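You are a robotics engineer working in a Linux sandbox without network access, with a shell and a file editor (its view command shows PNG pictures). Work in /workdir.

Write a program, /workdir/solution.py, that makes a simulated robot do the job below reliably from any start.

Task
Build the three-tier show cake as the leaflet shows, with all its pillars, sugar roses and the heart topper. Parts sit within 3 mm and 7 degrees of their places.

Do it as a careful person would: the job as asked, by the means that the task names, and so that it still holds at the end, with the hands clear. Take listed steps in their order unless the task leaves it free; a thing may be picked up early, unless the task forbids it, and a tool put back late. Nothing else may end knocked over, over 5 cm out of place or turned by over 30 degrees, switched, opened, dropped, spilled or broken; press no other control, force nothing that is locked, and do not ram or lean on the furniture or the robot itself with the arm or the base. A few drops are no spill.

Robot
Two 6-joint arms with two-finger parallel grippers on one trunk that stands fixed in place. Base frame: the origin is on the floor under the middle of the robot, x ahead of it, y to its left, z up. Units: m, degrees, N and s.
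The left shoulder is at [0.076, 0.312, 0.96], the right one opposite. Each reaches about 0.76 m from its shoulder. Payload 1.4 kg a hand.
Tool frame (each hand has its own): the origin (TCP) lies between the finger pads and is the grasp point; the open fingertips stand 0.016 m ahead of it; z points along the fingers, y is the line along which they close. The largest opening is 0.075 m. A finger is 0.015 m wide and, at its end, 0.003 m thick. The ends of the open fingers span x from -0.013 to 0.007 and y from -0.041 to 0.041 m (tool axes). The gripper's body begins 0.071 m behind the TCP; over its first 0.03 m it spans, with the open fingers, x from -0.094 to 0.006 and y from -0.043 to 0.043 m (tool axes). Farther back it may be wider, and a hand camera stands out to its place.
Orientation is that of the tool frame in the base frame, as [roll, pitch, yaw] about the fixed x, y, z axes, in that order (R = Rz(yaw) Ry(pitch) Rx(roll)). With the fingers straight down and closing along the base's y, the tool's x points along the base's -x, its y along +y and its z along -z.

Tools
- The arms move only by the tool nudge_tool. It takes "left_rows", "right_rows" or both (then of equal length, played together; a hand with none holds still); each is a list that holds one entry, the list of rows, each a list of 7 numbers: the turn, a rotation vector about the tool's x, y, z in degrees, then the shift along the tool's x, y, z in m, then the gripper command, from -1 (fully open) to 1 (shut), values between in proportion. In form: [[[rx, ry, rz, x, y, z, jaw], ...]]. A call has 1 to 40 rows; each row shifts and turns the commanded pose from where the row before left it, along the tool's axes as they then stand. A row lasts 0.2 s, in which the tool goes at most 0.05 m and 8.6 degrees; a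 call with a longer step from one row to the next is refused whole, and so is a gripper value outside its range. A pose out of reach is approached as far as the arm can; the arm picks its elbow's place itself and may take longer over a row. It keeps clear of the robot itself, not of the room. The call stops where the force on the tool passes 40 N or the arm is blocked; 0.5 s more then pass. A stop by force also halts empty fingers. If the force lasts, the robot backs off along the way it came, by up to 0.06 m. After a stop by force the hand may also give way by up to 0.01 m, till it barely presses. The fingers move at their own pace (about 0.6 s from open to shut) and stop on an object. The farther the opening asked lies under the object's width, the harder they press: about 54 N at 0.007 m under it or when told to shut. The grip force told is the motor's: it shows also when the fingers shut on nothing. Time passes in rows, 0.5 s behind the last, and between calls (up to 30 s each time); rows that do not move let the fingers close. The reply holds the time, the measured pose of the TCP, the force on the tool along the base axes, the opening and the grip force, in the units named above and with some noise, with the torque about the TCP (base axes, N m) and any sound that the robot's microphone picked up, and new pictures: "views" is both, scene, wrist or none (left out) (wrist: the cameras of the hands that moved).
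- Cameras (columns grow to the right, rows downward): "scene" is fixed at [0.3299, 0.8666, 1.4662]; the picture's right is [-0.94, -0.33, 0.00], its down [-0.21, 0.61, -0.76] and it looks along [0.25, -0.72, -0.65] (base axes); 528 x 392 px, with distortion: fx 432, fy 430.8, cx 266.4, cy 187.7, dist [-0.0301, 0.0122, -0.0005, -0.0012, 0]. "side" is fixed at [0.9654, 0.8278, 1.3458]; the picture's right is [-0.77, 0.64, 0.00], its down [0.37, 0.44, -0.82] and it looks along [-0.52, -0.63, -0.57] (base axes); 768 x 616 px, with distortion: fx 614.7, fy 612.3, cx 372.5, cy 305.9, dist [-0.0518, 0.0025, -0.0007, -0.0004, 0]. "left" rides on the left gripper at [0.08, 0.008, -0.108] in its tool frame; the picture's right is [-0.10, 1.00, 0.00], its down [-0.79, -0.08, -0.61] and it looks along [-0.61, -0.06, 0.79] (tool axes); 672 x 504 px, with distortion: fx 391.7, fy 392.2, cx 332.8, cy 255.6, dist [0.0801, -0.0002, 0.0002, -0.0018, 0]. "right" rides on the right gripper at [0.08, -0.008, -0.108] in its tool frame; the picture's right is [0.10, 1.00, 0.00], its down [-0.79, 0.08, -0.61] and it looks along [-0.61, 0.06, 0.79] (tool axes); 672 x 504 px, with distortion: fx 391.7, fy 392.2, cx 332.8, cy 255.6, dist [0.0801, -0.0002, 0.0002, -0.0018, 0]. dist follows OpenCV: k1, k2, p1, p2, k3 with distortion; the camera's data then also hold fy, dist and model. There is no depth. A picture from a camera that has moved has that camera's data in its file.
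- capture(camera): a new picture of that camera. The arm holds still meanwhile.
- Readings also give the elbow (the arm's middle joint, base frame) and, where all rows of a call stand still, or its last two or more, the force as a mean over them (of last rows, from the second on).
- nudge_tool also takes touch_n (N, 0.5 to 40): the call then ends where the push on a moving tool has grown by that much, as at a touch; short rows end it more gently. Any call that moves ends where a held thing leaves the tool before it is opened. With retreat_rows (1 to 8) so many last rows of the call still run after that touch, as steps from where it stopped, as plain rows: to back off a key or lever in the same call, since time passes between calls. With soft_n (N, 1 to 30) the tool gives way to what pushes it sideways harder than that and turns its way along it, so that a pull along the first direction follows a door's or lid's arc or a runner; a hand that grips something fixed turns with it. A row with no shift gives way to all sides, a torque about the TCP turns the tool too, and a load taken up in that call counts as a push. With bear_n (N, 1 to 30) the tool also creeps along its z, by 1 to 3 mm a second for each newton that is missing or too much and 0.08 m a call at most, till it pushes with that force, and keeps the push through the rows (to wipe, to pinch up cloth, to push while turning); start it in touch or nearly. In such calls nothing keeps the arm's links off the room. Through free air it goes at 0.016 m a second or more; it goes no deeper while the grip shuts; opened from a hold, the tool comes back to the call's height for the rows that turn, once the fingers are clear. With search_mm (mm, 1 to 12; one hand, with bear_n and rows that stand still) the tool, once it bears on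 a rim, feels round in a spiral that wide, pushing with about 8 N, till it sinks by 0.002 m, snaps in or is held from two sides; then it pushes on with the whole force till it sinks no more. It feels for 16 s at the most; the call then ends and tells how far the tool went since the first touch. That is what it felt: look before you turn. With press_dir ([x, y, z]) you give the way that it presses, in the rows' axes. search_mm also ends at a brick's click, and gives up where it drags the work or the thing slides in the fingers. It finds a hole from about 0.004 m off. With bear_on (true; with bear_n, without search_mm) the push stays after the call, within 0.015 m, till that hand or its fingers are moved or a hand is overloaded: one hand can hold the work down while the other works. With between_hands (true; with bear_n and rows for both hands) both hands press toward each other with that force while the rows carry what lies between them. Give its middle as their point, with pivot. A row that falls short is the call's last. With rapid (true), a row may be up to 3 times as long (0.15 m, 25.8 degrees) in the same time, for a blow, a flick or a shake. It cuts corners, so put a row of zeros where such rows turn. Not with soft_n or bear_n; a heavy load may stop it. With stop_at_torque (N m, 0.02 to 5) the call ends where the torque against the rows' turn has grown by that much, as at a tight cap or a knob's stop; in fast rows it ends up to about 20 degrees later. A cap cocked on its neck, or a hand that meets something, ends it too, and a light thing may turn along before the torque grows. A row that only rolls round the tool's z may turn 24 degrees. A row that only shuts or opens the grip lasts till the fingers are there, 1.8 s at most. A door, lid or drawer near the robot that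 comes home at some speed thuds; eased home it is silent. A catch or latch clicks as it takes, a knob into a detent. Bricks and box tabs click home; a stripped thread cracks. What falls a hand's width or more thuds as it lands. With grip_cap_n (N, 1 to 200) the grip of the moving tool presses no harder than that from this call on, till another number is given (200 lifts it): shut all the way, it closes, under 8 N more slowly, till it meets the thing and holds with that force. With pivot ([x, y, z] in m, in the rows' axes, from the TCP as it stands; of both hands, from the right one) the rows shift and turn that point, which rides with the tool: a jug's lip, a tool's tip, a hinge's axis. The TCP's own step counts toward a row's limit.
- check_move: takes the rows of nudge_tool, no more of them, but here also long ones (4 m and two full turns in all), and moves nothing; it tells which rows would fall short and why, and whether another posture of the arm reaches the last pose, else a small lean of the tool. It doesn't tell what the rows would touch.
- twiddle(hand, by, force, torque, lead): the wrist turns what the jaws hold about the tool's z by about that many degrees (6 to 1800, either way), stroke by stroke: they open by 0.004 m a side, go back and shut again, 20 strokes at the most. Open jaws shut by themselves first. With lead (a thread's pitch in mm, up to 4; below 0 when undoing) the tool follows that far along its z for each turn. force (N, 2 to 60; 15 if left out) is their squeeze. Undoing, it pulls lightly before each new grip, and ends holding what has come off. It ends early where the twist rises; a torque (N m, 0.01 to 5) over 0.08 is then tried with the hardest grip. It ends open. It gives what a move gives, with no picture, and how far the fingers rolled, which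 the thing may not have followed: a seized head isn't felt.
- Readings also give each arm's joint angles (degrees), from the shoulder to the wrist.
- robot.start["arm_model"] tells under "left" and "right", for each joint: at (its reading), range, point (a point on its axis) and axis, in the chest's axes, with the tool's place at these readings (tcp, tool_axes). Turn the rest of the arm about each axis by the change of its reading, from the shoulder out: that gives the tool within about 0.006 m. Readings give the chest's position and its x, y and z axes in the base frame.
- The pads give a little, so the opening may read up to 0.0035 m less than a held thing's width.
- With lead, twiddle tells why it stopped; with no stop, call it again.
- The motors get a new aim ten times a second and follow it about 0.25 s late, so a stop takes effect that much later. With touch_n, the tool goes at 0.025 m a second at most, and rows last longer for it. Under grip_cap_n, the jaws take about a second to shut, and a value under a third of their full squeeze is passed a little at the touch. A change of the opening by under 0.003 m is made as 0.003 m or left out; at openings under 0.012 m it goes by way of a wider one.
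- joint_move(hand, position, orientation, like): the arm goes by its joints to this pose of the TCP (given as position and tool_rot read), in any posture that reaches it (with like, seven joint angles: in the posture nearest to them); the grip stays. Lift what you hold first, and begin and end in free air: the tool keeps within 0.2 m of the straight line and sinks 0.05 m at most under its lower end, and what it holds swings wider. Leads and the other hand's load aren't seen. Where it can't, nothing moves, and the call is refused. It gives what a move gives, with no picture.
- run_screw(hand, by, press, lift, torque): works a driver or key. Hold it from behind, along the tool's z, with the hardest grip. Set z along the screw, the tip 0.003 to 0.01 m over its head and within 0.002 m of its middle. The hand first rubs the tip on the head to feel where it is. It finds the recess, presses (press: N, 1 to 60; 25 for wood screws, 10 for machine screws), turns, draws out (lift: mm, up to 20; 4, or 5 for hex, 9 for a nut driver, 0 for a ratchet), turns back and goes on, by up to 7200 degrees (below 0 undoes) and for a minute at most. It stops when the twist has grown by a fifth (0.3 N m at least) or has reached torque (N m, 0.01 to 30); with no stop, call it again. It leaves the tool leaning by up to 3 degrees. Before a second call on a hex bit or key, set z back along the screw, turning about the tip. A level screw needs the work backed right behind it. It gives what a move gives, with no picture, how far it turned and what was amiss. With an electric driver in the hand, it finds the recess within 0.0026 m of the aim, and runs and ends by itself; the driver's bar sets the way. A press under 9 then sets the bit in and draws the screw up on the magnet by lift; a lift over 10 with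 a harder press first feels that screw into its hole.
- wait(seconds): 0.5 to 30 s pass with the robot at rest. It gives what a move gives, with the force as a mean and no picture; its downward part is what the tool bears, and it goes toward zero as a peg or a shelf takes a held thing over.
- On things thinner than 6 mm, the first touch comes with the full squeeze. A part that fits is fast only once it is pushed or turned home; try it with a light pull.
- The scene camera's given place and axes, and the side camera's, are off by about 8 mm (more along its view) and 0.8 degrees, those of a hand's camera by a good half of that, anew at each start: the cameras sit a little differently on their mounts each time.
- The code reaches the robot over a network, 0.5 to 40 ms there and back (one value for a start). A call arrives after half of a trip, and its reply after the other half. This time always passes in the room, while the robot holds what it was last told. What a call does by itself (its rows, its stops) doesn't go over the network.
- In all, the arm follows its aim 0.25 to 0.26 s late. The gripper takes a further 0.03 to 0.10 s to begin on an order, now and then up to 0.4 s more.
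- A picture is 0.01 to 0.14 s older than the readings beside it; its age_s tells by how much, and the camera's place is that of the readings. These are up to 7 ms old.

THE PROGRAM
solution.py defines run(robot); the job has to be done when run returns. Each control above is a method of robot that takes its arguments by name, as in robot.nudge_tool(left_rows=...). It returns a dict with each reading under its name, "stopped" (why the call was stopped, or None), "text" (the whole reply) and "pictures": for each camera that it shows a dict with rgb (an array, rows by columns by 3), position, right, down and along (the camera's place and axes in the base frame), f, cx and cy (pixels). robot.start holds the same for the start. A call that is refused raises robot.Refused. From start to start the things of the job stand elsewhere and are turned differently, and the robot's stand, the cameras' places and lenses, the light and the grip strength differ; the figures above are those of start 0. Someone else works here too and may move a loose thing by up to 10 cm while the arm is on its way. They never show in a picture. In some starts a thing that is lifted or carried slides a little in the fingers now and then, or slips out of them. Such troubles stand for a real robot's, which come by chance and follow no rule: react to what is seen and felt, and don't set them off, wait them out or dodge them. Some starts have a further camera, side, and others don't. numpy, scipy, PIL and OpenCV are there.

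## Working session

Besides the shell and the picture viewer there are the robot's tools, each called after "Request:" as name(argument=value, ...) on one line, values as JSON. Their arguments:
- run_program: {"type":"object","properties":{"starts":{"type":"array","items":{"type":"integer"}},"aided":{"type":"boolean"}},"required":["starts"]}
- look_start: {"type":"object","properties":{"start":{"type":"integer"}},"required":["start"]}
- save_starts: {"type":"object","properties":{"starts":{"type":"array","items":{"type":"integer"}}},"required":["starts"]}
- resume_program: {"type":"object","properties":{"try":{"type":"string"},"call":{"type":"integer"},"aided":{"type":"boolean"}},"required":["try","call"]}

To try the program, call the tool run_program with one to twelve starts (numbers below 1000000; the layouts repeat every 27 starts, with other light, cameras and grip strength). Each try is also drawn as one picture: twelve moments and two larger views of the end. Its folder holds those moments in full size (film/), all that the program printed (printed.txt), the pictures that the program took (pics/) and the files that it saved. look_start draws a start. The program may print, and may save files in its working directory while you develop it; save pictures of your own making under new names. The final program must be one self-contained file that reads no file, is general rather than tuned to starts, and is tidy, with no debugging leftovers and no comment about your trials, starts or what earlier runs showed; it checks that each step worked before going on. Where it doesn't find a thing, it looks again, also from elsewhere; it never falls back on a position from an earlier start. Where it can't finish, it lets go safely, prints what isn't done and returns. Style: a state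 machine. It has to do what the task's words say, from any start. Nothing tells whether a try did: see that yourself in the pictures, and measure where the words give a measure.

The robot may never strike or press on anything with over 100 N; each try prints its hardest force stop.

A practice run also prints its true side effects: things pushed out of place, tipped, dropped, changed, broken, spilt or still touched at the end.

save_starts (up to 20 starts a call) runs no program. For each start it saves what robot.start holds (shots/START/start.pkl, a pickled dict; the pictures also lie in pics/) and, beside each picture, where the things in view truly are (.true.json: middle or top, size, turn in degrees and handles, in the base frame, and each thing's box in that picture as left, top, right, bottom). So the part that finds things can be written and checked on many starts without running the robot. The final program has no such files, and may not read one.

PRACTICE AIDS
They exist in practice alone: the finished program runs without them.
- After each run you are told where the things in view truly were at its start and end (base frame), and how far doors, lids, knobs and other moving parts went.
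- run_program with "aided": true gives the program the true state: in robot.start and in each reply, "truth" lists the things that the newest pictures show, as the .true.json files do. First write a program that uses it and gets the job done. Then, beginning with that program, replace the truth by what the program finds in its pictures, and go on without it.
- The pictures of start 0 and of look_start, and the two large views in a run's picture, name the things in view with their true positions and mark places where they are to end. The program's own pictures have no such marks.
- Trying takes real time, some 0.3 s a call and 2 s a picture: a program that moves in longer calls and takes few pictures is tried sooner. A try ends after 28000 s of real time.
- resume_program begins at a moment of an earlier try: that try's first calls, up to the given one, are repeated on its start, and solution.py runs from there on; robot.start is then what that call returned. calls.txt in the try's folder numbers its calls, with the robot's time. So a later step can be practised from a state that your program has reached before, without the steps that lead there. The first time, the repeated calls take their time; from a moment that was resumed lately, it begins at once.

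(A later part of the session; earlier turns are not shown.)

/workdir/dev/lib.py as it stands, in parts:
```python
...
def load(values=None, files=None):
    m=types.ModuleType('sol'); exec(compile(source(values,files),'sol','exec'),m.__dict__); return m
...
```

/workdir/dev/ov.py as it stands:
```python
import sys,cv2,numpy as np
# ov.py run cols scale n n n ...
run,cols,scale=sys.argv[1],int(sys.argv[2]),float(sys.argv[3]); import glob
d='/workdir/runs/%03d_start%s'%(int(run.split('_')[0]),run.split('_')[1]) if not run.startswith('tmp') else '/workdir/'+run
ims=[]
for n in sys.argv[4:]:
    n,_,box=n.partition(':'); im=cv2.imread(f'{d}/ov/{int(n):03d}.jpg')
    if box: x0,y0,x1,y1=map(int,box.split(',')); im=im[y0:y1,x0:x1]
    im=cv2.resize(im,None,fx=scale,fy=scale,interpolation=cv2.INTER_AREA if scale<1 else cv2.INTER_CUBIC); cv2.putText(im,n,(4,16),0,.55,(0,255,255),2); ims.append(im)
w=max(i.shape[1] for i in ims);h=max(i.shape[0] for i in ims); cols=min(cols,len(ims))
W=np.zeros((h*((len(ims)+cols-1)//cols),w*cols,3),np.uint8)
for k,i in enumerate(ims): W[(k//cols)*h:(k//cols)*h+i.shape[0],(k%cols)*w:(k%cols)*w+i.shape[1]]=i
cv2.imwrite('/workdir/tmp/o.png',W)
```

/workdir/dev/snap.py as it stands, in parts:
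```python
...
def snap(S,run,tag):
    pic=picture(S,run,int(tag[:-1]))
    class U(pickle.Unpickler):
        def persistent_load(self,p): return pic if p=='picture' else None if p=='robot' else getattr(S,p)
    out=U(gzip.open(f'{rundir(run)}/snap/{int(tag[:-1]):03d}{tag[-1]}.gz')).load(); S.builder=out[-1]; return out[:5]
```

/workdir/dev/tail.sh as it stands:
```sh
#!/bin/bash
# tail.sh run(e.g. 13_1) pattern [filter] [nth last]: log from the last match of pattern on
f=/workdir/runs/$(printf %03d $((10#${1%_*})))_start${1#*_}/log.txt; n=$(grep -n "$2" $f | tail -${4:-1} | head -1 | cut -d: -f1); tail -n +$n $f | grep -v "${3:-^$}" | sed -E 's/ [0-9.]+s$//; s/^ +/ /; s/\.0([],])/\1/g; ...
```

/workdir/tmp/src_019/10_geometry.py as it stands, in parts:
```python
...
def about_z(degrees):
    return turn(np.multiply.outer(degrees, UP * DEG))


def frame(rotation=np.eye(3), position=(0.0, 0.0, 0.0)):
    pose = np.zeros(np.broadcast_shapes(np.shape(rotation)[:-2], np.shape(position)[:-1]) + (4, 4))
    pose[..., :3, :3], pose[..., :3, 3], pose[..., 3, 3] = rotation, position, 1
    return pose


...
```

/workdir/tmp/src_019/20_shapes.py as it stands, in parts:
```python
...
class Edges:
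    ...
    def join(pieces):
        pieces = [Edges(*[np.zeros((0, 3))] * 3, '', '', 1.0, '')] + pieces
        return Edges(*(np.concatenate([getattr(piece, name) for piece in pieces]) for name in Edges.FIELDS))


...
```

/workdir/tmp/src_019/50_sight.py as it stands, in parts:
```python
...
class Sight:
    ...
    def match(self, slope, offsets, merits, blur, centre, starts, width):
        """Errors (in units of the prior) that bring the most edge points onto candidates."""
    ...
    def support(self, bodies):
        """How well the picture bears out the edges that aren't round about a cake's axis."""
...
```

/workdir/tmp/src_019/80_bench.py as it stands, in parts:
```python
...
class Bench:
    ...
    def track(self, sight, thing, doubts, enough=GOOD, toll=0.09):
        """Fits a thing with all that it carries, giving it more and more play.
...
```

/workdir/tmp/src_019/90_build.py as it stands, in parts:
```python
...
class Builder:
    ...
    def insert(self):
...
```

```bash
cd /workdir; cat src/50_sight.py; cat dev/snap.py; sed -n '/^def tier_shape/,/^def /p' src/25_parts.py
```

```text
# ---------------------------------------------------------------- fitting shapes to pictures

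def hidden(eye, points, solids):
    """Whether any of the solids lies between the eye and each point."""
    covered, points = np.zeros(len(points), bool), points + 4 * MM * unit(eye - points)
    for solid in solids:
        back = inverse(solid.pose)
        local_eye, local_points = apply(back, eye), apply(back, points)
        for hull in solid.shape.hulls:
            covered |= hull.hides(local_eye, local_points, solid.halo)
    return covered


class Sight:
    """A picture together with the frame of its camera; fits the belief to the edges in it."""
    EDGE_NOISE = 1.6
    CANDIDATES = 5
    ROUND = ('board', 'cake', 'plate')

    def __init__(self, picture, camera, solids):
        self.picture, self.camera, self.solids, self.belief = picture, camera, solids, camera.belief
        self.random = np.random.default_rng(0)
        self.shares = {}

    @property
    def eye(self):
        return self.camera.pose[:3, 3]

    def pixels(self, points):
        return self.picture.project(apply(inverse(self.camera.pose), points))

    def outline(self, body, spacing):
        """The body's edges in the base frame, about `spacing` pixels apart."""
        pose, eye = body.pose, self.eye
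        step = spacing * max(length(pose[:3, 3] - eye), 0.1) / self.picture.focal[0]
        return body.shape.edges(apply(inverse(pose), eye), step).placed(pose)

    def edges(self, body, spacing=7.0):
        """Those of the body's edges that the picture shows."""
        edges, eye = self.outline(body, spacing), self.eye
        ahead = (edges.points - eye) @ self.camera.pose[:3, 2] > 0.03
        edges = edges[ahead & self.picture.holds(self.pixels(edges.points))]
        return edges[~hidden(eye, edges.points, [solid for solid in self.solids if solid is not body])]

    def normals(self, edges):
        """The edges' pixels, their normals in the picture, and how a shift of each point moves it along those."""
        pixels = self.pixels(edges.points)
        flow = np.stack([(self.pixels(edges.points + 1e-5 * axis) - pixels) / 1e-5 for axis in np.eye(3)], -1)
        normal = unit(np.einsum('nij,nj->ni', flow, edges.along))[:, ::-1] * [1, -1]
        normal *= np.where(np.einsum('ni,nij,nj->n', normal, flow, edges.outward) < 0, -1, 1)[:, None]
        return pixels, normal, np.einsum('ni,nij->nj', normal, flow)

    def candidates(self, edges, pixels, normal, reach):
        """The best few edges of the picture along each normal: their offsets and merits."""
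        offsets = np.arange(-reach - 3, reach + 4)
        line = pixels[:, None] + offsets[:, None] * normal[:, None]
        side = 2 * normal[:, None, ::-1] * [1, -1]
        tones = [lookup(self.picture.tone, line + k * side) for k in (-1, 0, 1)]
        tone = sum(tones) / 3
        across = length(tone[:, 4:-2] - tone[:, 2:-4])
        strength = np.maximum(across - 0.35 * length(tones[2] - tones[0])[:, 3:-3], 0)
        merit = strength ** 2 / (strength ** 2 + 0.45 ** 2)
        fall = np.zeros_like(merit)
        for names, sign in ((edges.inner, 1), (edges.outer, -1)):
            for material in sorted(set(names) - {''}):
                rows = (names == material) & (edges.inner != edges.outer)
                like = lookup(self.picture.likeness(material), line[rows])
                own, other = [(like[:, :-6] + like[:, 1:-5]) / 2, (like[:, 5:-1] + like[:, 6:]) / 2][::sign]
                fall[rows] += np.maximum(own - other, np.minimum(own - 0.45, 0))
        merit *= np.interp(fall, [-0.3, 0.0, 0.4], [0.05, 0.35, 1.0])
        before, here, after = across[:, :-2], across[:, 1:-1], across[:, 2:]
        peak = (here > before) & (here >= after) & self.picture.holds(line[:, 4:-4], 2)
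        exact = offsets[4:-4] + 0.5 * (before - after) / np.minimum(before - 2 * here + after, -1e-6)
        merit = np.where(peak, merit[:, 1:-1], 0)
        best = np.argsort(-merit * np.exp(-0.3 * (offsets[4:-4] / reach) ** 2), axis=1)[:, :self.CANDIDATES]
        return np.take_along_axis(np.where(peak, exact, 0), best, 1), np.take_along_axis(merit, best, 1)

    def match(self, slope, offsets, merits, blur, centre, starts, width):
        """Errors (in units of the prior) that bring the most edge points onto candidates."""
        guesses, noise = np.array(starts), self.EDGE_NOISE ** 2 + 4 * blur ** 2
        widths = np.where(np.arange(len(guesses)) % 3 == 1, min(width, 2.0), width)[:, None]
        for sigma in np.r_[np.geomspace(widths, 0.9, 7), [np.full_like(widths, 0.9)] * 3]:
            window = sigma ** 2 + blur ** 2
            miss = offsets - (guesses @ slope.T)[..., None]
            likely = merits * np.exp(-0.5 * miss ** 2 / window[..., None])
            total = likely.sum(2)
            weight = total / (total + 0.06) / (noise + sigma ** 2 - 0.81)
            aim = (likely * offsets).sum(2) / np.maximum(total, 1e-12)
            weighted = weight[:, None] * slope.T
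            guesses = np.linalg.solve(weighted @ slope + np.eye(len(centre)),
                                      weighted @ aim[..., None] + centre[:, None])[..., 0]
        worth = 0.4 * np.log(total + 0.06).sum(1) - 0.5 * ((guesses - centre) ** 2).sum(1)
        best = np.argmax(worth)
        return guesses[best], weight[best], total[best]

    def fit(self, bodies, round_only=False):
        """Corrects the belief; tells which share of the bodies' edge points fits (None if too few are in view)."""
        root = self.belief.root()
        state = self.search(bodies, root)
        for attempt, most_doubt in enumerate((10.0, 3.0, 1.5, 1.0)):
            pieces = [self.edges(body) for body in bodies]
            pieces = [piece[np.isin(piece.label, self.ROUND) | (not round_only)] for piece in pieces]
            edges, owner = Edges.join(pieces), np.repeat(np.arange(len(bodies)), [len(piece.points) for piece in pieces])
            if len(owner) < 12:
                return None
            pixels, normal, pull = self.normals(edges)
            twist, own = np.c_[pull, np.cross(edges.points, pull)], self.camera.slope()
            slope = np.concatenate([twist[owner == i] @ (body.slope() - own) for i, body in enumerate(bodies)]) @ root
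            doubt = min(np.percentile(length(slope), 80), most_doubt)
            offsets, merits = self.candidates(edges, pixels, normal, int(3 * doubt + 4))
            _, sizes, axes = np.linalg.svd(slope, full_matrices=False)
            axes = axes[sizes > 0.02]
            starts = self.random.normal(size=(1 if attempt > 1 else 24, len(axes)))
            starts *= np.minimum(1, doubt * np.sqrt(len(owner) / 3) / sizes[:len(axes)])
            starts[:2] = 0
            step, weight, total = self.match(slope @ axes.T, offsets, merits, edges.blur * length(pull), -axes @ state,
                                             starts, max(1.2, doubt * 0.5))
            self.belief.correct(root @ (step @ axes))
            state += step @ axes
        self.belief.covariance = root @ np.linalg.solve((slope.T * weight) @ slope + np.eye(len(state)), root.T)
        self.shares = {body: (total[owner == i] > 0.08).mean() for i, body in enumerate(bodies) if (owner == i).sum() > 7}
        return (total > 0.08).mean()

    def search(self, bodies, root):
        """Where the doubt is too wide for edges to be matched, moves the belief to where the colours fit."""
        state = np.zeros(root.shape[1])
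        for narrowing in (1.0, 0.25):
            centre = bodies[0].pose[:3, 3]
            slope = adjoint(offset(*-centre)) @ (bodies[0].slope() - self.camera.slope()) @ root
            axes = np.linalg.svd(slope, full_matrices=False)[2]
            doubt = narrowing * np.linalg.norm(slope[:3], 2)
            if doubt < 0.02 * length(centre - self.eye):
                break
            score, best = self.colour_score(bodies, doubt), np.zeros((1, len(axes)))
            for scale, count in ((1.1, int(np.clip(doubt / (0.03 * MM), 400, 4000))), (0.15, 400), (0.05, 200)):
                steps = best[np.arange(count) % len(best)] + narrowing * scale * self.random.normal(size=(count, len(axes)))
                twists = steps @ axes @ slope.T
                worth = score(frame(turn(twists[:, 3:]), centre + twists[:, :3]) @ offset(*-centre))
                best = steps[np.argsort(0.004 * length(steps + axes @ state) ** 2 - worth)[:8]]
            self.belief.correct(root @ (best[0] @ axes))
            state += best[0] @ axes
        return state

    def colour_score(self, bodies, doubt):
        """A function that tells how well the bodies' colours fit after each of many rigid motions."""
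        edges = Edges.join([self.outline(body, 14.0) for body in bodies])
        edges = edges[edges.outer != 'dark']
        eye, to_camera, depth = self.eye, inverse(self.camera.pose), np.clip(doubt / 5, 5 * MM, 10 * MM)
        across = unit(np.cross(edges.along, edges.points - eye))
        across *= np.where((across * edges.outward).sum(1) < 0, -1, 1)[:, None]
        columns, rows = np.meshgrid(*(np.arange(0, size + 8, 8) for size in self.picture.size))
        far = (length(bodies[0].pose[:3, 3] - eye) + 2 * doubt) * self.picture.rays(np.c_[columns.ravel(), rows.ravel()])
        free = ~hidden(eye, apply(self.camera.pose, far), [solid for solid in self.solids if solid not in bodies])
        free = np.float32(free).reshape(rows.shape)
        maps = {name: cv2.GaussianBlur(self.picture.likeness(name), (0, 0), 2.0) for name in sorted(set(edges.inner))}

        def score(motions):
            if len(motions) > 500:
                return np.r_[score(motions[:500]), score(motions[500:])]
            motions, total = to_camera @ motions, np.zeros(len(motions))
            for name, like in maps.items():
                points, step = edges.points[edges.inner == name], across[edges.inner == name]
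                for inward, outward in ((0.4, 0.4), (0.7, 1.0)):
                    inside, outside = (self.picture.project(apply(motions, points + k * depth * step))
                                       for k in (-inward, outward))
                    seen = self.picture.holds(inside) * self.picture.holds(outside)
                    seen = seen * lookup(free, inside / 8) * lookup(free, outside / 8)
                    total += (seen * (lookup(like, inside) - lookup(like, outside))).sum(1)
            return total / max(2 * len(edges.points), 1)
        return score

    def support(self, bodies):
        """How well the picture bears out the edges that aren't round about a cake's axis."""
        edges = Edges.join([self.edges(body, 3.0) for body in bodies])
        edges = edges[~np.isin(edges.label, self.ROUND)]
        if not len(edges.points):
            return 0.0
        offsets, merits = self.candidates(edges, *self.normals(edges)[:2], 5)
        return ((merits * np.exp(-0.5 * (offsets / 2) ** 2)).max(1) - 0.1).sum()
import os; os.environ['OMP_NUM_THREADS']='1'; os.environ['OPENBLAS_NUM_THREADS']='1'
from lib import *
import gzip,io,time
np.set_printoptions(precision=2,suppress=True,linewidth=200)
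def rundir(run): return '/workdir/runs/%03d_start%s'%(int(run.split('_')[0]),run.split('_')[1])
def picture(S,run,n):
    d=rundir(run); rec=pickle.load(open(d+'/rec.pkl','rb')); caps=[r for r in rec if r[0]=='capture']; name,kw,r=caps[n-1]
    files=sorted(f for f in glob.glob(d+'/pics/*.png')+glob.glob(d+'/pics/*.jpg') if not os.path.basename(f).startswith('000'))
    assert len(files)==len(caps),(len(files),len(caps))
    return S.Picture(dict(r['pictures'][kw['camera']],rgb=np.array(Image.open(files[n-1]).convert('RGB'))))
def snap(S,run,tag):
    pic=picture(S,run,int(tag[:-1]))
    class U(pickle.Unpickler):
        def persistent_load(self,p): return pic if p=='picture' else None if p=='robot' else getattr(S,p)
    out=U(gzip.open(f'{rundir(run)}/snap/{int(tag[:-1]):03d}{tag[-1]}.gz')).load(); S.builder=out[-1]; return out[:5]
def tier_shape(plate, radius, height, peg_spots, hole_spots):
    """A tier on its plate, with the pegs under it; heights count from the plate's underside."""
    thick = ~5.2
    peg = [(0, -11, 'white'), (~1.4, -11, 'white'), (~4.1, ~-9.7, 'white'), (~3.9, 0, '')]
    surfaces = [Lathe('plate', [(0, 0, 'white'), (plate, 0, 'white'), (plate, thick, 'white'), (0, thick, '')], blur=1.0),
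                Lathe('cake', icing(radius, thick, height)), Hole('hole', CENTRE, height, SMALL_HOLE, 'cake')]
    surfaces += [Hole('hole', spot, height, BIG_HOLE, 'cake') for spot in hole_spots]
    surfaces += [Lathe('peg', peg, spot) for spot in peg_spots]
    return Shape(surfaces, [Hull.drum(plate + 1, 0, thick), cake_hull(radius, thick, height)])


def riser_shape():
```

```bash
cd /workdir; python3 dev/ov.py 19_201 2 1 173 175 176 $(grep -o "pic[0-9]*" runs/019_start201/log.txt | uniq | sed -n '/pic176/,$p' | sed -n 3p | tr -d pic)
```

```text
(no output)
```

View /workdir/tmp/o.png

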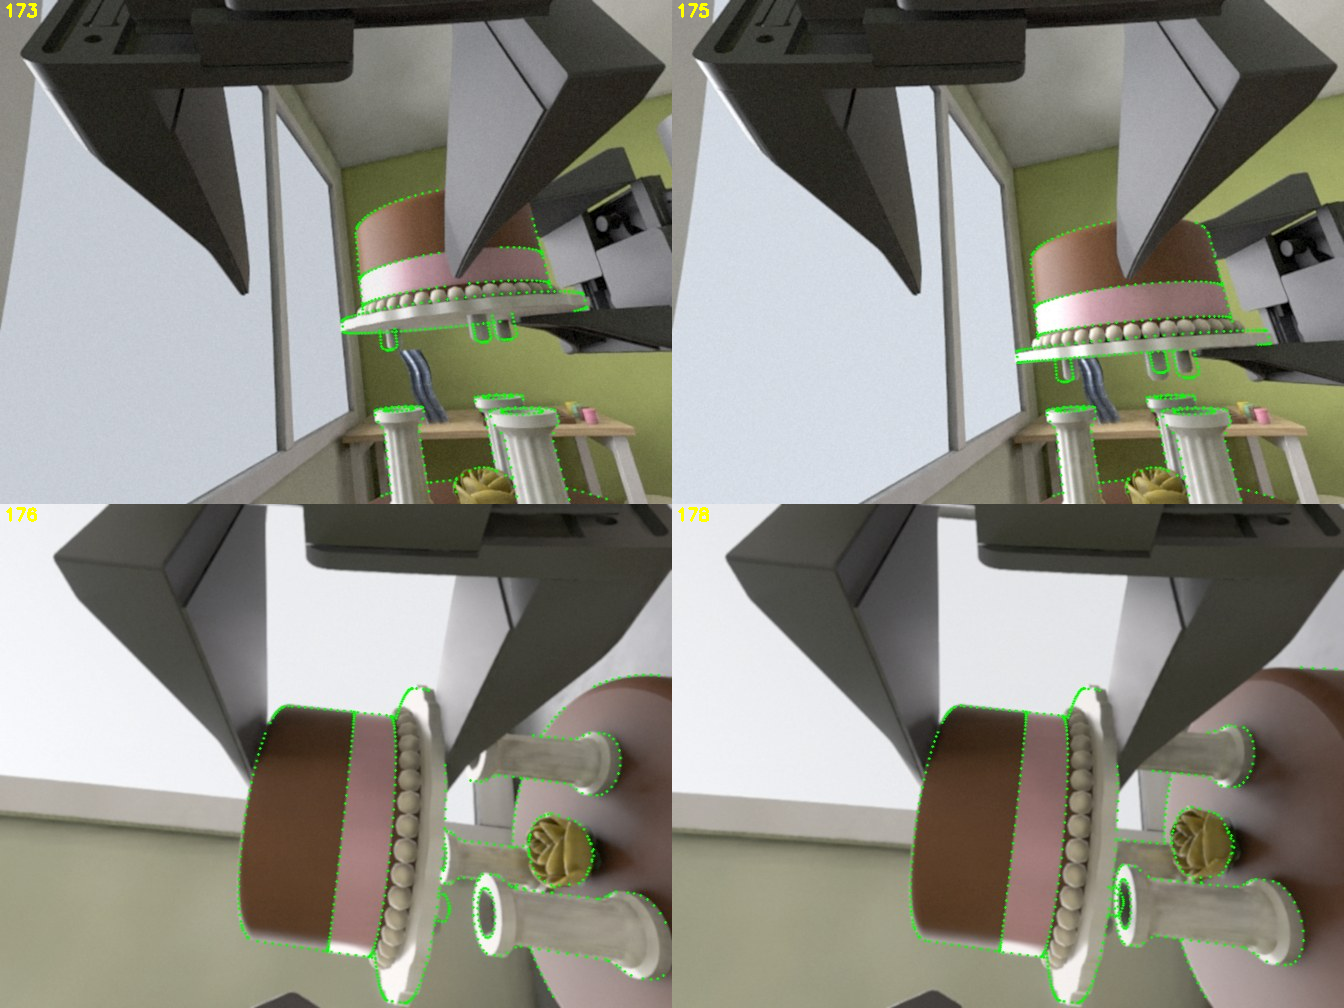

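```bash
cd /workdir; cat dev/lib.py | head -30; cat > dev/turnchk.py <<'E'
import sys,re; sys.path.insert(0,'/workdir/dev')
from snap import *
S=load()
kind=sys.argv[1]
for d in sorted(sum([glob.glob('/workdir/runs/%s_start*'%r) for r in sys.argv[2:]],[])):
    run='%d_%s'%(int(os.path.basename(d)[:3]),d.split('start')[1]); state=None; out=[]; hand=None; n=0
    for l in open(d+'/log.txt'):
        if l.startswith('== '):
            state=l.split()[1]
            if state=='reach': hand='R' if ' right ' in l else 'L'; seat=l.split('seat ')[1].strip()
            if state=='align': n=0
        m=re.match(r'\s+pic(\d+) ([LR]) %s tier: ok .*inhand'%kind,l)
        if m and state=='align' and m[2]!=hand and n<2:
            n+=1
            b,sight,thing,doubts,more=snap(S,run,m[1]+'h')
            sight.solids=sight.solids; b.track(sight,thing,doubts,*more)
            start=thing.value; turns=np.arange(-60,60,2.5); sup=[]
            for t in turns:
                thing.value=start@S.frame(S.about_z(t)); sup.append(sight.support([thing]))
            sup=np.array(sup); near=np.abs(turns)<=5; far=np.abs(turns)>=10
            out.append('%s %s: here %.0f best %.0f@%.0f far %.0f@%.0f'%(m[1],seat[:5],sup[near].max(),sup.max(),turns[sup.argmax()],sup[far].max(),turns[far][sup[far].argmax()]))
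    print(run,' | '.join(out),flush=True)
E
python3 -u dev/turnchk.py small 019 018 2>&1 | tail -30
```

```text
import sys,re,glob,types,json,pickle,os
sys.path.insert(0,'/workdir/dev')
import numpy as np, cv2
from PIL import Image
from util import loadpic, grid, truth
TAG=re.compile(r'~(-?\d+\.\d+)')
def source(values=None, files=None):
    text=''.join(open(f).read() for f in files or sorted(glob.glob('/workdir/src/*.py')))
    it=iter(values) if values is not None else None
    return TAG.sub(lambda m: '(%r)'%float(next(it)) if it else m.group(1), text)
def load(values=None, files=None):
    m=types.ModuleType('sol'); exec(compile(source(values,files),'sol','exec'),m.__dict__); return m
def overlay(S,sight,bodies,zoom=1,box=None,flip=True,gamma=.7,spacing=5.0):
    im=(255*(sight.picture.rgb/255.)**gamma).astype(np.uint8)
    im=cv2.resize(im,None,fx=zoom,fy=zoom,interpolation=cv2.INTER_CUBIC)
    for b in bodies:
        e=sight.edges(b,spacing)
        for p in sight.pixels(e.points):
            q=(p+.5)*zoom-.5; cv2.circle(im,(int(round(q[0]*4)),int(round(q[1]*4))),3,(0,255,0),-1,cv2.LINE_AA,2)
    if flip and im.shape[1]==int(672*zoom): im=im[::-1,::-1]
    if box: im=im[int(box[1]*zoom):int(box[3]*zoom),int(box[0]*zoom):int(box[2]*zoom)]
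    return im
18_100 150 small: here 34 best 34@0 far 11@12 | 152 small: here 41 best 41@0 far 8@22
18_101 153 small: here 22 best 22@0 far 10@12 | 155 small: here 16 best 16@0 far 9@-12
18_102 163 small: here 6 best 6@-2 far 5@-30 | 165 small: here 32 best 32@0 far 6@10
18_103 149 small: here 66 best 66@0 far 17@30 | 151 small: here 56 best 56@0 far 13@12
18_104 159 small: here 29 best 29@0 far 19@15 | 161 small: here 29 best 29@2 far 19@12
18_105 151 small: here 17 best 17@0 far 12@30 | 153 small: here 18 best 18@0 far 11@-15
18_106 157 small: here 51 best 51@0 far 8@12 | 159 small: here 50 best 50@0 far 18@12
18_107 146 small: here 31 best 31@0 far 14@-10 | 148 small: here 35 best 35@0 far 19@28
18_108 156 small: here 34 best 34@0 far 21@22 | 158 small: here 37 best 37@0 far 11@22
18_109 150 small: here 54 best 54@0 far 16@12 | 152 small: here 52 best 52@0 far 17@-10
18_110 147 small: here 29 best 29@0 far 20@10 | 149 small: here 28 best 28@0 far 9@18
18_120 156 small: here 28 best 28@0 far 7@20 | 158 small: here 26 best 26@0 far 7@12
19_194 
19_195 
19_196 174 small: here 22 best 22@0 far 12@10 | 176 small: here 22 best 22@0 far 8@-15
19_197 172 small: here 25 best 25@0 far 9@-10 | 174 small: here 15 best 15@0 far 8@12
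19_200 169 small: here 21 best 29@8 far 23@10 | 171 small: here 27 best 28@8 far 19@10
19_201 173 small: here 28 best 65@-20 far 65@-20 | 175 small: here 14 best 73@-22 far 73@-22 | 179 small: here 3 best 35@-25 far 35@-25 | 181 small: here 1 best 62@-25 far 62@-25
19_202 210 small: here 36 best 36@0 far 19@20 | 212 small: here 22 best 22@0 far 9@-48
19_203 178 small: here 45 best 45@0 far 10@-10 | 180 small: here 51 best 51@0 far 26@15
19_204 
19_205 169 small: here 36 best 36@0 far 22@10 | 171 small: here 26 best 26@0 far 7@10
19_206 181 small: here 27 best 27@0 far 10@10 | 183 small: here 22 best 22@0 far 7@-50
19_207 176 small: here 35 best 35@0 far 13@20 | 178 small: here 43 best 43@0 far 28@10
```

```bash
cd /workdir; dev/tail.sh 19_200 "EMU small" "settle\|rows" | head -48 | cut -c1-140; python3 dev/ov.py 19_200 2 2 169:300,220,672,460 171:300,220,672,460; tail -3 runs/019_start200/printed.txt
```

```text
 EMU small tier really lies off by [-40,45]
== reach [1117s c477] small tier right tilt 74 cost 4.6 seat small tier
 pic161 R small tier: ok 0.06 0.06 r0.95 0.94 moved 60.4mm 3.2deg at [492.5,-347.5,776] yaw -11.7 
== choose [1124s c479] 
== post_watcher [1131s c479] 
 pic162 L large tier: ok 0.90 moved 1.0mm 0.2deg at [597.3,42.1,740] yaw 6.1 
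== reach [1143s c481] small tier right tilt 74 cost 5.3 seat small tier
 pic163 R small tier: ok 0.95 moved 1.1mm 0.1deg at [492.5,-346.8,776] yaw -11.7 
 pic164 R small tier: ok 0.94 moved 0.4mm 0.2deg at [492.5,-346.8,776] yaw -11.7 
== grasp [1155s c485] 
 pic165 R small tier: ok 0.95 moved 1.6mm 0.2deg at [492.4,-347.4,776] yaw -11.7 
 pic166 R small tier: ok 0.96 moved 1.4mm 0.0deg at [492.6,-346.9,776] yaw -11.7 
 pic167 R small tier: ok 0.94 moved 0.1mm 0.1deg at [492.6,-346.9,776] yaw -11.7 
 truth [0.497,-0.354,0.801] -95.0 tilt 8 [0.757,0.845]
== lift [1168s c496] 
 pic168 R small tier: ok 0.94 moved 5.2mm 5.4deg at [497.3,-346.7,819.5] yaw -12.0 inhand [-10,25.4,46.4] lean 10.2 
 truth [0.499,-0.354,0.842] -96.0 tilt 9 [0.796,0.888]
== carry [1175s c499] 
== align [1184s c500] 
 pic169 L large tier: ok 0.89 moved 0.1mm 0.0deg at [597.3,42.1,740] yaw 6.1 
 pic169 L small tier: ok 0.80 moved 2.7mm 2.0deg at [599.5,46.5,1044.9] yaw 7.9 inhand [-10.8,24.6,46.8] lean 2.0 
 pic170 R large tier: ok 0.92 moved 3.2mm 0.4deg at [597.2,42.4,740] yaw 6.2 
 pic170 R small tier: ok 0.91 moved 1.0mm 0.5deg at [599.9,46.5,1044.7] yaw 7.7 inhand [-10.5,24.6,47.4] lean 2.0 
 pic171 L large tier: ok 0.90 moved 0.3mm 0.1deg at [597,42.5,740] yaw 6.1 
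 pic171 L small tier: ok 0.83 moved 2.1mm 1.0deg at [597.2,43,1020.5] yaw 6.9 inhand [-11.2,24.5,47.3] lean 0.5 
 pic172 R large tier: ok 0.93 moved 1.7mm 0.2deg at [597,42.6,740] yaw 6.1 
 pic172 R small tier: ok 0.93 moved 0.8mm 0.5deg at [597.4,43.4,1021.1] yaw 6.8 inhand [-10.5,24.6,47.7] lean 0.2 
 truth [0.602,0.036,1.044] -78.0 tilt 0 [1.01,1.077]
== insert [1202s c507] 
 pic173 L large tier: ok 0.86 moved 0.3mm 0.7deg at [596.6,42.9,740] yaw 6.7 
 pic173 L small tier: ok 0.94 moved 0.6mm 0.4deg at [597.2,43.1,1002.8] yaw 6.0 inhand [-10.8,24.6,47.6] lean 1.0 
 truth [0.601,0.036,1.025] -79.0 tilt 1 [0.991,1.06]
== release [1217s c511] 
 truth [0.601,0.035,1.023] -84.0 tilt 0 [0.99,1.057]
== check [1232s c516] 
 pic174 L large tier: ok 0.94 moved 0.4mm 0.1deg at [597,42.9,740] yaw 6.8 
 sits small tier left True ['0.97'] off [0.1,-0.3,-0.2] lean 0.5 yaw -0.8
== choose [1233s c517] 
== post_watcher [1235s c517] 
 pic175 L flower rack: ok 0.77 moved 4.8mm 0.5deg at [530.9,-180.4,740] yaw 1.6 
== reach [1254s c520] heart right tilt 44 cost 11.2 seat flower rack
 pic176 R flower rack: ok 0.93 moved 6.6mm 1.4deg at [532.7,-180.4,740] yaw 2.6 
 pic177 R flower rack: ok 0.96 moved 1.0mm 0.5deg at [533,-180.5,740] yaw 3.0 
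== grasp [1262s c524] 
 pic178 R flower rack: ok 0.95 moved 2.2mm 0.1deg at [533.6,-180.8,740] yaw 3.0 
 pic179 R flower rack: ok 0.92 moved 1.7mm 0.1deg at [534,-181,740] yaw 2.9 
 truth [0.594,-0.155,0.793] -88.0 tilt 0 [0.754,0.831]
== lift [1275s c534] 
emu small tier [-40.0, 45.0]
the cake is built
placed 14/14, 592 calls, 200 pictures, 1392 s
```

View /workdir/tmp/o.png

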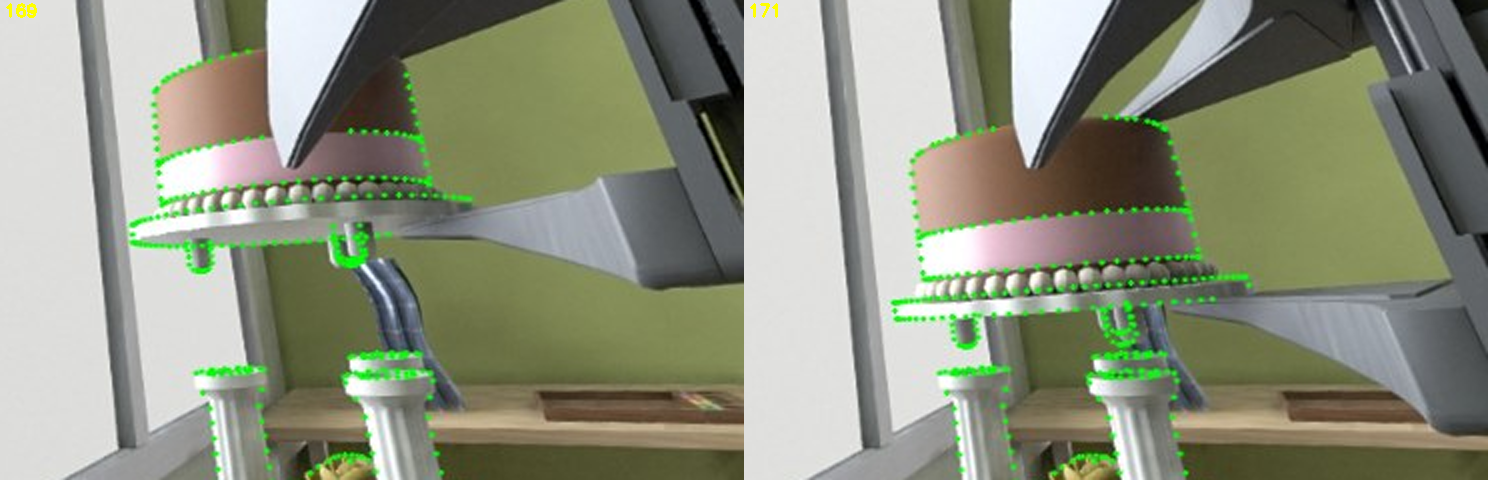

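```bash
cd /workdir; cat dev/edit.py; cat src/10_geometry.py; grep -n "15 \* MM\|pegs_seen\|self.look(" src/*.py dev/*.py | grep -v "^dev/old"
```

```text
def sub(p,*pairs):
    p='/workdir/'+(p if '/' in p else 'src/'+p); s=open(p).read()
    for a,b in zip(pairs[::2],pairs[1::2]):
        assert a in s,(p,a); s=s.replace(a,b)
    open(p,'w').write(s)
def cut(p,first,last,new):
    p='/workdir/'+(p if '/' in p else 'src/'+p); s=open(p).read(); a=s.index(first); b=s.index(last,a) if last else len(s)
    open(p,'w').write(s[:a]+new+s[b:])
import itertools

import cv2
import numpy as np
from scipy.optimize import least_squares
from scipy.sparse.csgraph import dijkstra
from scipy.spatial import ConvexHull
from scipy.spatial.transform import Rotation

MM = 0.001
DEG = np.pi / 180
UP = np.array([0.0, 0.0, 1.0])


# ---------------------------------------------------------------- geometry

def turn(vectors):
    """Rotation matrices of rotation vectors."""
    vectors = np.array(vectors, float)
    return Rotation.from_rotvec(vectors.reshape(-1, 3)).as_matrix().reshape(*vectors.shape, 3)


def turn_vector(rotation):
    return Rotation.from_matrix(rotation).as_rotvec()


def about_z(degrees):
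    return turn(np.multiply.outer(degrees, UP * DEG))


def frame(rotation=np.eye(3), position=(0.0, 0.0, 0.0)):
    pose = np.zeros(np.broadcast_shapes(np.shape(rotation)[:-2], np.shape(position)[:-1]) + (4, 4))
    pose[..., :3, :3], pose[..., :3, 3], pose[..., 3, 3] = rotation, position, 1
    return pose


def offset(x=0.0, y=0.0, z=0.0):
    return frame(position=(x, y, z))


def moved(pose, shift):
    return frame(pose[..., :3, :3], pose[..., :3, 3] + shift)


def rotate(rotation, vectors):
    return (rotation @ np.asarray(vectors)[..., None])[..., 0]


def inverse(pose):
    back = np.swapaxes(pose[..., :3, :3], -1, -2)
    return frame(back, -rotate(back, pose[..., :3, 3]))


def apply(pose, points):
    """Points moved by a pose; many poses each move all the points."""
    shift = pose[:3, 3] if pose.ndim == 2 else pose[..., None, :3, 3]
    return np.asarray(points) @ np.swapaxes(pose[..., :3, :3], -1, -2) + shift


def orthonormal(matrix):
    u, _, vt = np.linalg.svd(np.asarray(matrix, float))
    return u @ vt


def length(vectors):
    return np.linalg.norm(vectors, axis=-1)


def unit(vectors):
    return vectors / np.maximum(length(vectors), 1e-12)[..., None]


def angle_about(axis, first, last):
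    """The turn about `axis` (radians) that brings one direction round to another."""
    flat = (first * last).sum(-1) - (first * axis).sum(-1) * (last * axis).sum(-1)
    return np.arctan2((np.cross(first, last) * axis).sum(-1), flat)


def adjoint(pose):
    """Takes a twist (shift, turn) in a frame's own axes to one about the base's origin."""
    rotation = pose[:3, :3]
    return np.block([[rotation, np.cross(pose[:3, 3], rotation.T).T], [np.zeros((3, 3)), rotation]])


def yaw_of(pose):
    return np.arctan2(pose[1, 0] - pose[0, 1], pose[0, 0] + pose[1, 1]) / DEG


def lean_of(pose):
    return np.arccos(np.clip(pose[2, 2], -1, 1)) / DEG


def wrap(degrees, period=360.0):
    return (degrees + period / 2) % period - period / 2


def ring_of(radius, angles):
    return [(radius * np.cos(a * DEG), radius * np.sin(a * DEG)) for a in angles]


def combinations(*ranges):
    """One array for each range; together they list every combination."""
    return np.array(list(itertools.product(*ranges)), float).T


def tool_rotation(heading, tilt, roll=0.0):
    """Fingers that lean by `tilt` from straight down toward `heading`, rolled about themselves."""
    lean = turn(np.multiply.outer(tilt, [0, -DEG, 0]))
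    return about_z(heading) @ lean @ np.diag([-1.0, 1.0, -1.0]) @ about_z(roll)


def blend(first, last, shares):
    vector = turn_vector(first[:3, :3].T @ last[:3, :3])
    return frame(first[:3, :3] @ turn(np.multiply.outer(shares, vector)),
                 first[:3, 3] + np.multiply.outer(shares, last[:3, 3] - first[:3, 3]))


def apart(first, last):
    """Distance (m) and angle (degrees) between two poses."""
    return length(last[:3, 3] - first[:3, 3]), length(turn_vector(first[:3, :3].T @ last[:3, :3])) / DEG


class Chain:
    """Kinematics of an arm with an upright joint, three parallel ones, and two that meet in the wrist."""
    JOINTS = [0, 1, 3, 4, 5, 6]
    LEAST_BEND = 12 * DEG

    def __init__(self, start, side):
        model = start['arm_model'][side]
        chest = frame(orthonormal(np.array(start['chest axes']).T), start['chest position'])
        self.rest = np.radians(model['at'])[self.JOINTS]
        self.low, self.high = np.radians(model['range'])[self.JOINTS].T
        self.points = apply(chest, np.array(model['point'])[self.JOINTS])
        self.axes = unit(np.array(model['axis'])[self.JOINTS] @ chest[:3, :3].T)
        self.tool = chest @ frame(orthonormal(np.array(model['tool_axes']).T), model['tcp'])
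        steps = np.linalg.lstsq(np.c_[self.axes[4], -self.axes[5]], self.points[5] - self.points[4], rcond=None)[0]
        self.wrist = self.points[4] + steps[0] * self.axes[4]
        self.upper, self.fore = np.diff(self.points[1:4], axis=0)
        self.bent = angle_about(self.axes[1], self.upper, self.fore)
        self.low[2] = max(self.low[2], self.rest[2] - self.bent + self.LEAST_BEND)

    def links(self, angles):
        """How each link has moved from the posture at rest."""
        turns = turn((np.asarray(angles) - self.rest)[..., None] * self.axes)
        motions = frame(turns, self.points - rotate(turns, self.points))
        for i in range(1, 6):
            motions[..., i, :, :] = motions[..., i - 1, :, :] @ motions[..., i, :, :]
        return motions

    def forward(self, angles):
        return self.links(angles)[..., 5, :, :] @ self.tool

    def solve(self, goals):
        """Joint angles for poses of the tool, whatever their ranges; the elbow is straight where out of reach."""
        (foot, shoulder, _, hinge), (upright, normal, _, _, swing, roll) = self.points[:4], self.axes
        motion = goals @ inverse(self.tool)
        wrist = rotate(motion[..., :3, :3], self.wrist) + motion[..., :3, 3]
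        first = angle_about(upright, self.wrist - foot, wrist - foot)
        back = turn(np.multiply.outer(-first, upright))
        wrist, rotation = foot + rotate(back, wrist - foot), back @ motion[..., :3, :3]
        new_roll = rotate(rotation, roll)
        new_swing = unit(np.cross(normal, new_roll)) * np.sign(swing @ np.cross(normal, roll))
        pitch = angle_about(normal, swing, new_swing)
        pitched = turn(np.multiply.outer(pitch, normal))
        reach = wrist + rotate(pitched, hinge - self.wrist) - shoulder
        upper, fore, bent = self.upper, self.fore, self.bent
        cosine = (length(reach) ** 2 - upper @ upper - fore @ fore) / (2 * length(upper) * length(fore))
        third = np.sign(bent) * np.arccos(np.clip(cosine, -1, 1)) - bent
        second = angle_about(normal, upper + rotate(turn(np.multiply.outer(third, normal)), fore), reach)
        changes = np.stack([first, second, third, pitch - second - third,
                            angle_about(new_swing, rotate(pitched, roll), new_roll),
                            angle_about(new_roll, new_swing, rotate(rotation, swing))], -1)
        middle = (self.low + self.high) / 2
        return middle + wrap(self.rest + changes - middle, 2 * np.pi)

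    def leeway(self, angles):
        """How far (degrees) the joints stand from the nearest end of a range."""
        return np.minimum(angles - self.low, self.high - angles).min(-1) / DEG
src/55_things.py:126:    pegs_seen, stages, leans = False, (0.45, 0.72, 1.0), (1.5, 3.0, 4.5)
src/70_plan.py:145:    cost = (strain(hand, poses, OPEN, obstacles, 15 * MM) + 6 * np.log(scale) ** 2 + (side / 30) ** 2
src/90_build.py:61:                and np.less(apart(self.plan.rest(), self.post[1]), (15 * MM, 12)).all())
src/90_build.py:122:        return self.find_pegs if self.part is bench.small and not bench.small.pegs_seen else self.post_watcher
src/90_build.py:131:        tier.pegs_seen = bench.track(bench.sight(hand), tier, [spread((2, 2, 0), (0, 0, 30))])
src/90_build.py:132:        if not tier.pegs_seen:
src/90_build.py:143:        return self.choose if self.watching and self.look(self.plan.seat, self.watcher) > 15 * MM else self.reach
src/90_build.py:150:        if self.bench.overlook(hand, part.approach(part.pose @ self.plan.grip)) and self.look(part, hand) > 15 * MM:
src/90_build.py:153:        return self.choose if self.look(part, hand) > 15 * MM else self.grasp
src/90_build.py:161:            if share and self.look(part, hand) > 15 * MM:
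src/90_build.py:193:            if self.look(plan.seat, *self.eyes) > 15 * MM:
src/90_build.py:214:        self.look(plan.seat, self.eyes[0])
src/90_build.py:229:        self.look(plan.seat, *self.eyes)
src/90_build.py:244:            self.look(plan.seat, hand)
src/90_build.py:269:            self.look(part, hand)
```

```bash
cd /workdir; sed -i "s/out.append('%s %s: here %.0f best %.0f@%.0f far %.0f@%.0f'.*/out.append('%s %.0f %+.0f@%.0f'%(seat[:3],sup[24],np.delete(sup,24).max()-sup[24],np.delete(turns,24)[np.delete(sup,24).argmax()]))/" dev/turnchk.py; (python3 -u dev/turnchk.py medium 017 018 019 > tmp/m.txt 2>&1 &  python3 -u dev/turnchk.py small 017 018 019 > tmp/s.txt 2>&1; wait); paste -d'#' tmp/m.txt tmp/s.txt | tail -40
```

```text
17_12 med -4 +15@-18 | med -7 +4@-20#17_12 sma -1 +0@2 | sma -6 +3@-40 | sma -3 +3@15 | sma 13 +2@55 | sma -7 +0@10 | sma 3 +4@-58 | sma -4 +7@52 | sma -6 +11@-45 | sma -3 +2@30 | sma -7 +14@-48 | sma -7 +10@-55 | sma -7 +8@12 | sma -5 +8@58 | sma 4 +2@2 | sma -5 +10@15 | sma -3 +5@30 | sma 4 +5@20 | sma -0 -0@5 | sma 4 -1@2 | sma -6 +13@-20 | sma 8 +3@-42 | sma -5 +5@-52 | sma -7 +14@-42 | sma -5 +9@-50 | sma 0 +3@40 | sma -3 +7@40 | sma -5 +7@22 | sma 0 +2@48 | sma 0 -0@-48 | sma 19 +4@-18 | sma 16 +2@-18 | sma -2 +5@58 | sma 1 +10@50 | sma -0 +14@-50 | sma 24 -1@2 | sma 18 +6@-20 | sma -5 +8@38 | sma -5 +13@48 | sma 7 -1@-2 | sma 3 +20@-45 | sma 22 -3@2 | sma -4 +2@-52 | sma 2 +2@58 | sma 11 +0@2 | sma 22 -4@2 | sma -4 +2@38 | sma -6 +13@-32 | sma -7 +43@12 | sma -4 +5@-60 | sma 11 +9@-12 | sma -5 +14@38 | sma 1 +7@5 | sma -2 +8@38 | sma -9 +8@-58 | sma -6 +2@-20 | sma 1 +2@-38 | sma -6 +4@-38 | sma -6 +3@-18 | sma -6 +4@-40 | sma -6 +3@-18 | sma -6 +4@-42 | sma -6 +2@-40 | sma -5 +4@-55 | sma -4 +12@55 | sma -4 +15@28 | sma -4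 +10@22
17_17 med 58 -19@2 | med 46 -18@2#17_17 sma 53 -10@2 | sma 46 -6@2
17_22 med 31 -9@-2 | med 24 -7@-2#17_22 sma 62 -16@2 | sma 56 -11@2
17_23 med 44 -6@2 | med 35 -4@2#17_23 sma 35 -8@-2 | sma 24 -5@-2
17_24 med 70 -27@2 | med 68 -27@2#17_24 sma 42 -5@2 | sma 48 -8@2
17_25 med 65 -21@-2 | med 74 -26@-2#17_25 sma 56 -11@2 | sma 56 -13@2
17_26 med 41 -10@2 | med 54 -17@-2#17_26 sma 50 -13@2 | sma 52 -13@-2
17_3 med 31 -7@-2 | med 43 -13@2#17_3 sma 51 -8@-2 | sma 61 -15@-2
17_4 med 52 -19@-2 | med 44 -16@2#17_4 sma 39 -13@2 | sma 30 -7@-2
17_5 med 53 -13@-2 | med 51 -15@-2#17_5 sma 13 -1@-2 | sma 16 -5@-2
17_8 med 52 -12@-2 | med 47 -18@2#17_8 sma 22 -2@-2 | sma 24 -6@2
17_9 med 37 -11@2 | med 38 -17@2#17_9 sma 20 -5@2 | sma 41 -8@-2
18_100 med 20 -6@2 | med 21 -8@2#18_100 sma 34 -3@2 | sma 41 -11@2
18_101 med 25 -8@-2 | med 34 -16@2#18_101 sma 22 -4@-2 | sma 16 -3@-2
18_102 med 68 -25@-2 | med 69 -29@2#18_102 sma 6 +0@-2 | sma 32 -13@2
18_103 med 29 -10@-2 | med 21 -6@-2#18_103 sma 66 -20@2 | sma 56 -12@-2
18_104 med 24 -5@2 | med 34 -12@2#18_104 sma 29 -1@2 | sma 28 +1@2
18_105 med 71 -29@2 | med 55 -22@2#18_105 sma 17 -2@2 | sma 18 -3@-2
18_106 med 58 -17@-2 | med 67 -22@-2#18_106 sma 51 -14@2 | sma 50 -14@2
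18_107 med 20 +0@12 | med 29 -8@-2#18_107 sma 31 -6@-2 | sma 35 -9@2
18_108 med 16 +1@-60 | med 18 -5@2#18_108 sma 34 -8@2 | sma 37 -9@-2
18_109 med 15 -5@10 | med 16 -9@2#18_109 sma 54 -14@-2 | sma 52 -13@-2
18_110 med 44 -14@-2 | med 48 -17@-2#18_110 sma 29 -4@8 | sma 28 -5@-2
18_120 med 39 -10@2 | med 53 -18@2#18_120 sma 28 -6@2 | sma 26 -7@2
19_194 med 62 -14@-2 | med 49 -19@-2#19_194 
19_195 med 44 -13@2 | med 45 -15@-2#19_195 
19_196 med 53 -12@-2 | med 47 -15@2#19_196 sma 22 -2@2 | sma 22 -3@2
19_197 med 52 -11@2 | med 47 -16@2#19_197 sma 25 -3@2 | sma 15 -2@-2
19_200 med 67 -27@-2 | med 47 -23@2#19_200 sma 8 +21@8 | sma 8 +20@8
19_201 med 48 -12@5 | med 43 -11@2#19_201 sma 28 +38@-20 | sma 14 +59@-22 | sma 3 +33@-25 | sma -1 +63@-25
19_202 med 46 -20@2 | med 47 -22@2#19_202 sma 36 -10@2 | sma 22 -5@2
19_203 med 44 -16@-2 | med 26 -13@2#19_203 sma 45 -9@2 | sma 51 -8@-2
19_204 med 47 -8@2 | med 30 -12@2#19_204 
19_205 med 35 -12@-2 | med 26 -8@-2#19_205 sma 36 -10@2 | sma 26 -7@-2
19_206 med 51 -11@2 | med 58 -16@2#19_206 sma 27 -6@2 | sma 22 -6@-2
19_207 med 42 -10@-2 | med 34 -10@-2#19_207 sma 35 -4@2 | sma 43 -1@2
```

```bash
cd /workdir; grep -n "medium tier: ok.*inhand\|== align\|== insert\|small tier: ok.*inhand" runs/017_start12/log.txt | grep -A4 -B1 "tier" | cut -c1-150 | head -24
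```

```text
454:== insert [562s c240] 
500:   pic92 L medium tier: ok 0.95 moved 4.7mm 4.7deg at [523.4, 451.9, 818.8] yaw -7.4 inhand [-20.3, -30.2, 60.4] lean 7.5  0.2s
504:== align [639s c267] 
506:   pic93 R medium tier: ok 0.90 moved 1.3mm 2.3deg at [558.9, 52.3, 932.1] yaw 0.9 inhand [-20.6, -30.4, 60.2] lean 0.6  0.3s
508:   pic94 L medium tier: ok 0.94 moved 0.1mm 0.2deg at [559.5, 52.2, 932.2] yaw 0.7 inhand [-20.4, -30.2, 60.5] lean 0.7  0.2s
512:   pic95 R medium tier: ok 0.91 moved 0.4mm 0.4deg at [559.1, 54.5, 911.5] yaw 3.6 inhand [-20.5, -30.3, 60.4] lean 0.3  0.1s
514:   pic96 L medium tier: ok 0.91 moved 0.3mm 0.2deg at [559.7, 54.7, 911.6] yaw 3.5 inhand [-20.3, -30.2, 60.6] lean 0.5  0.1s
516:== insert [650s c272] 
523:   pic97 R medium tier: ok 0.91 moved 0.5mm 0.3deg at [558.6, 54.6, 889.0] yaw 3.7 inhand [-20.3, -30.2, 60.6] lean 0.5  0.1s
568:== align [702s c302] 
580:== insert [712s c307] 
630:== align [774s c335] 
649:== insert [793s c344] 
--
787:== insert [958s c418] 
837:   pic155 R small tier: ok 0.89 moved 2.0mm 4.3deg at [452.2, -290.0, 815.3] yaw 5.8 inhand [-9.6, 26.3, 44.8] lean 6.3  0.2s
841:== align [1119s c447] 
843:   pic156 L small tier: ok 0.87 moved 2.5mm 0.9deg at [558.9, 56.1, 1041.5] yaw 123.0 inhand [-10.0, 25.9, 45.0] lean 0.7  0.1s
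845:   pic157 R small tier: ok 0.97 moved 0.8mm 0.7deg at [558.4, 55.3, 1040.8] yaw 122.6 inhand [-9.5, 25.6, 44.8] lean 1.1  0.2s
849:   pic158 L small tier: ok 0.87 moved 1.4mm 1.0deg at [558.9, 54.7, 1023.2] yaw 123.4 inhand [-10.1, 25.8, 44.7] lean 0.1  0.1s
851:   pic159 R small tier: ok 0.98 moved 0.9mm 0.9deg at [558.5, 53.8, 1022.9] yaw 122.9 inhand [-9.5, 25.6, 44.8] lean 0.9  0.1s
853:== insert [1132s c452] 
864:   pic160 L small tier: ok 0.86 moved 0.9mm 0.8deg at [559.0, 53.6, 1007.1] yaw 123.9 inhand [-10.2, 25.6, 44.6] lean 1.6  0.1s
866:   pic161 R small tier: ok 0.96 moved 1.5mm 1.0deg at [559.2, 52.6, 1006.9] yaw 123.1 inhand [-9.4, 25.7, 44.8] lean 2.2  0.1s
```

```bash
cd /workdir; python3 dev/ov.py 17_12 2 1 93 95 156 158
```

```text
(no output)
```

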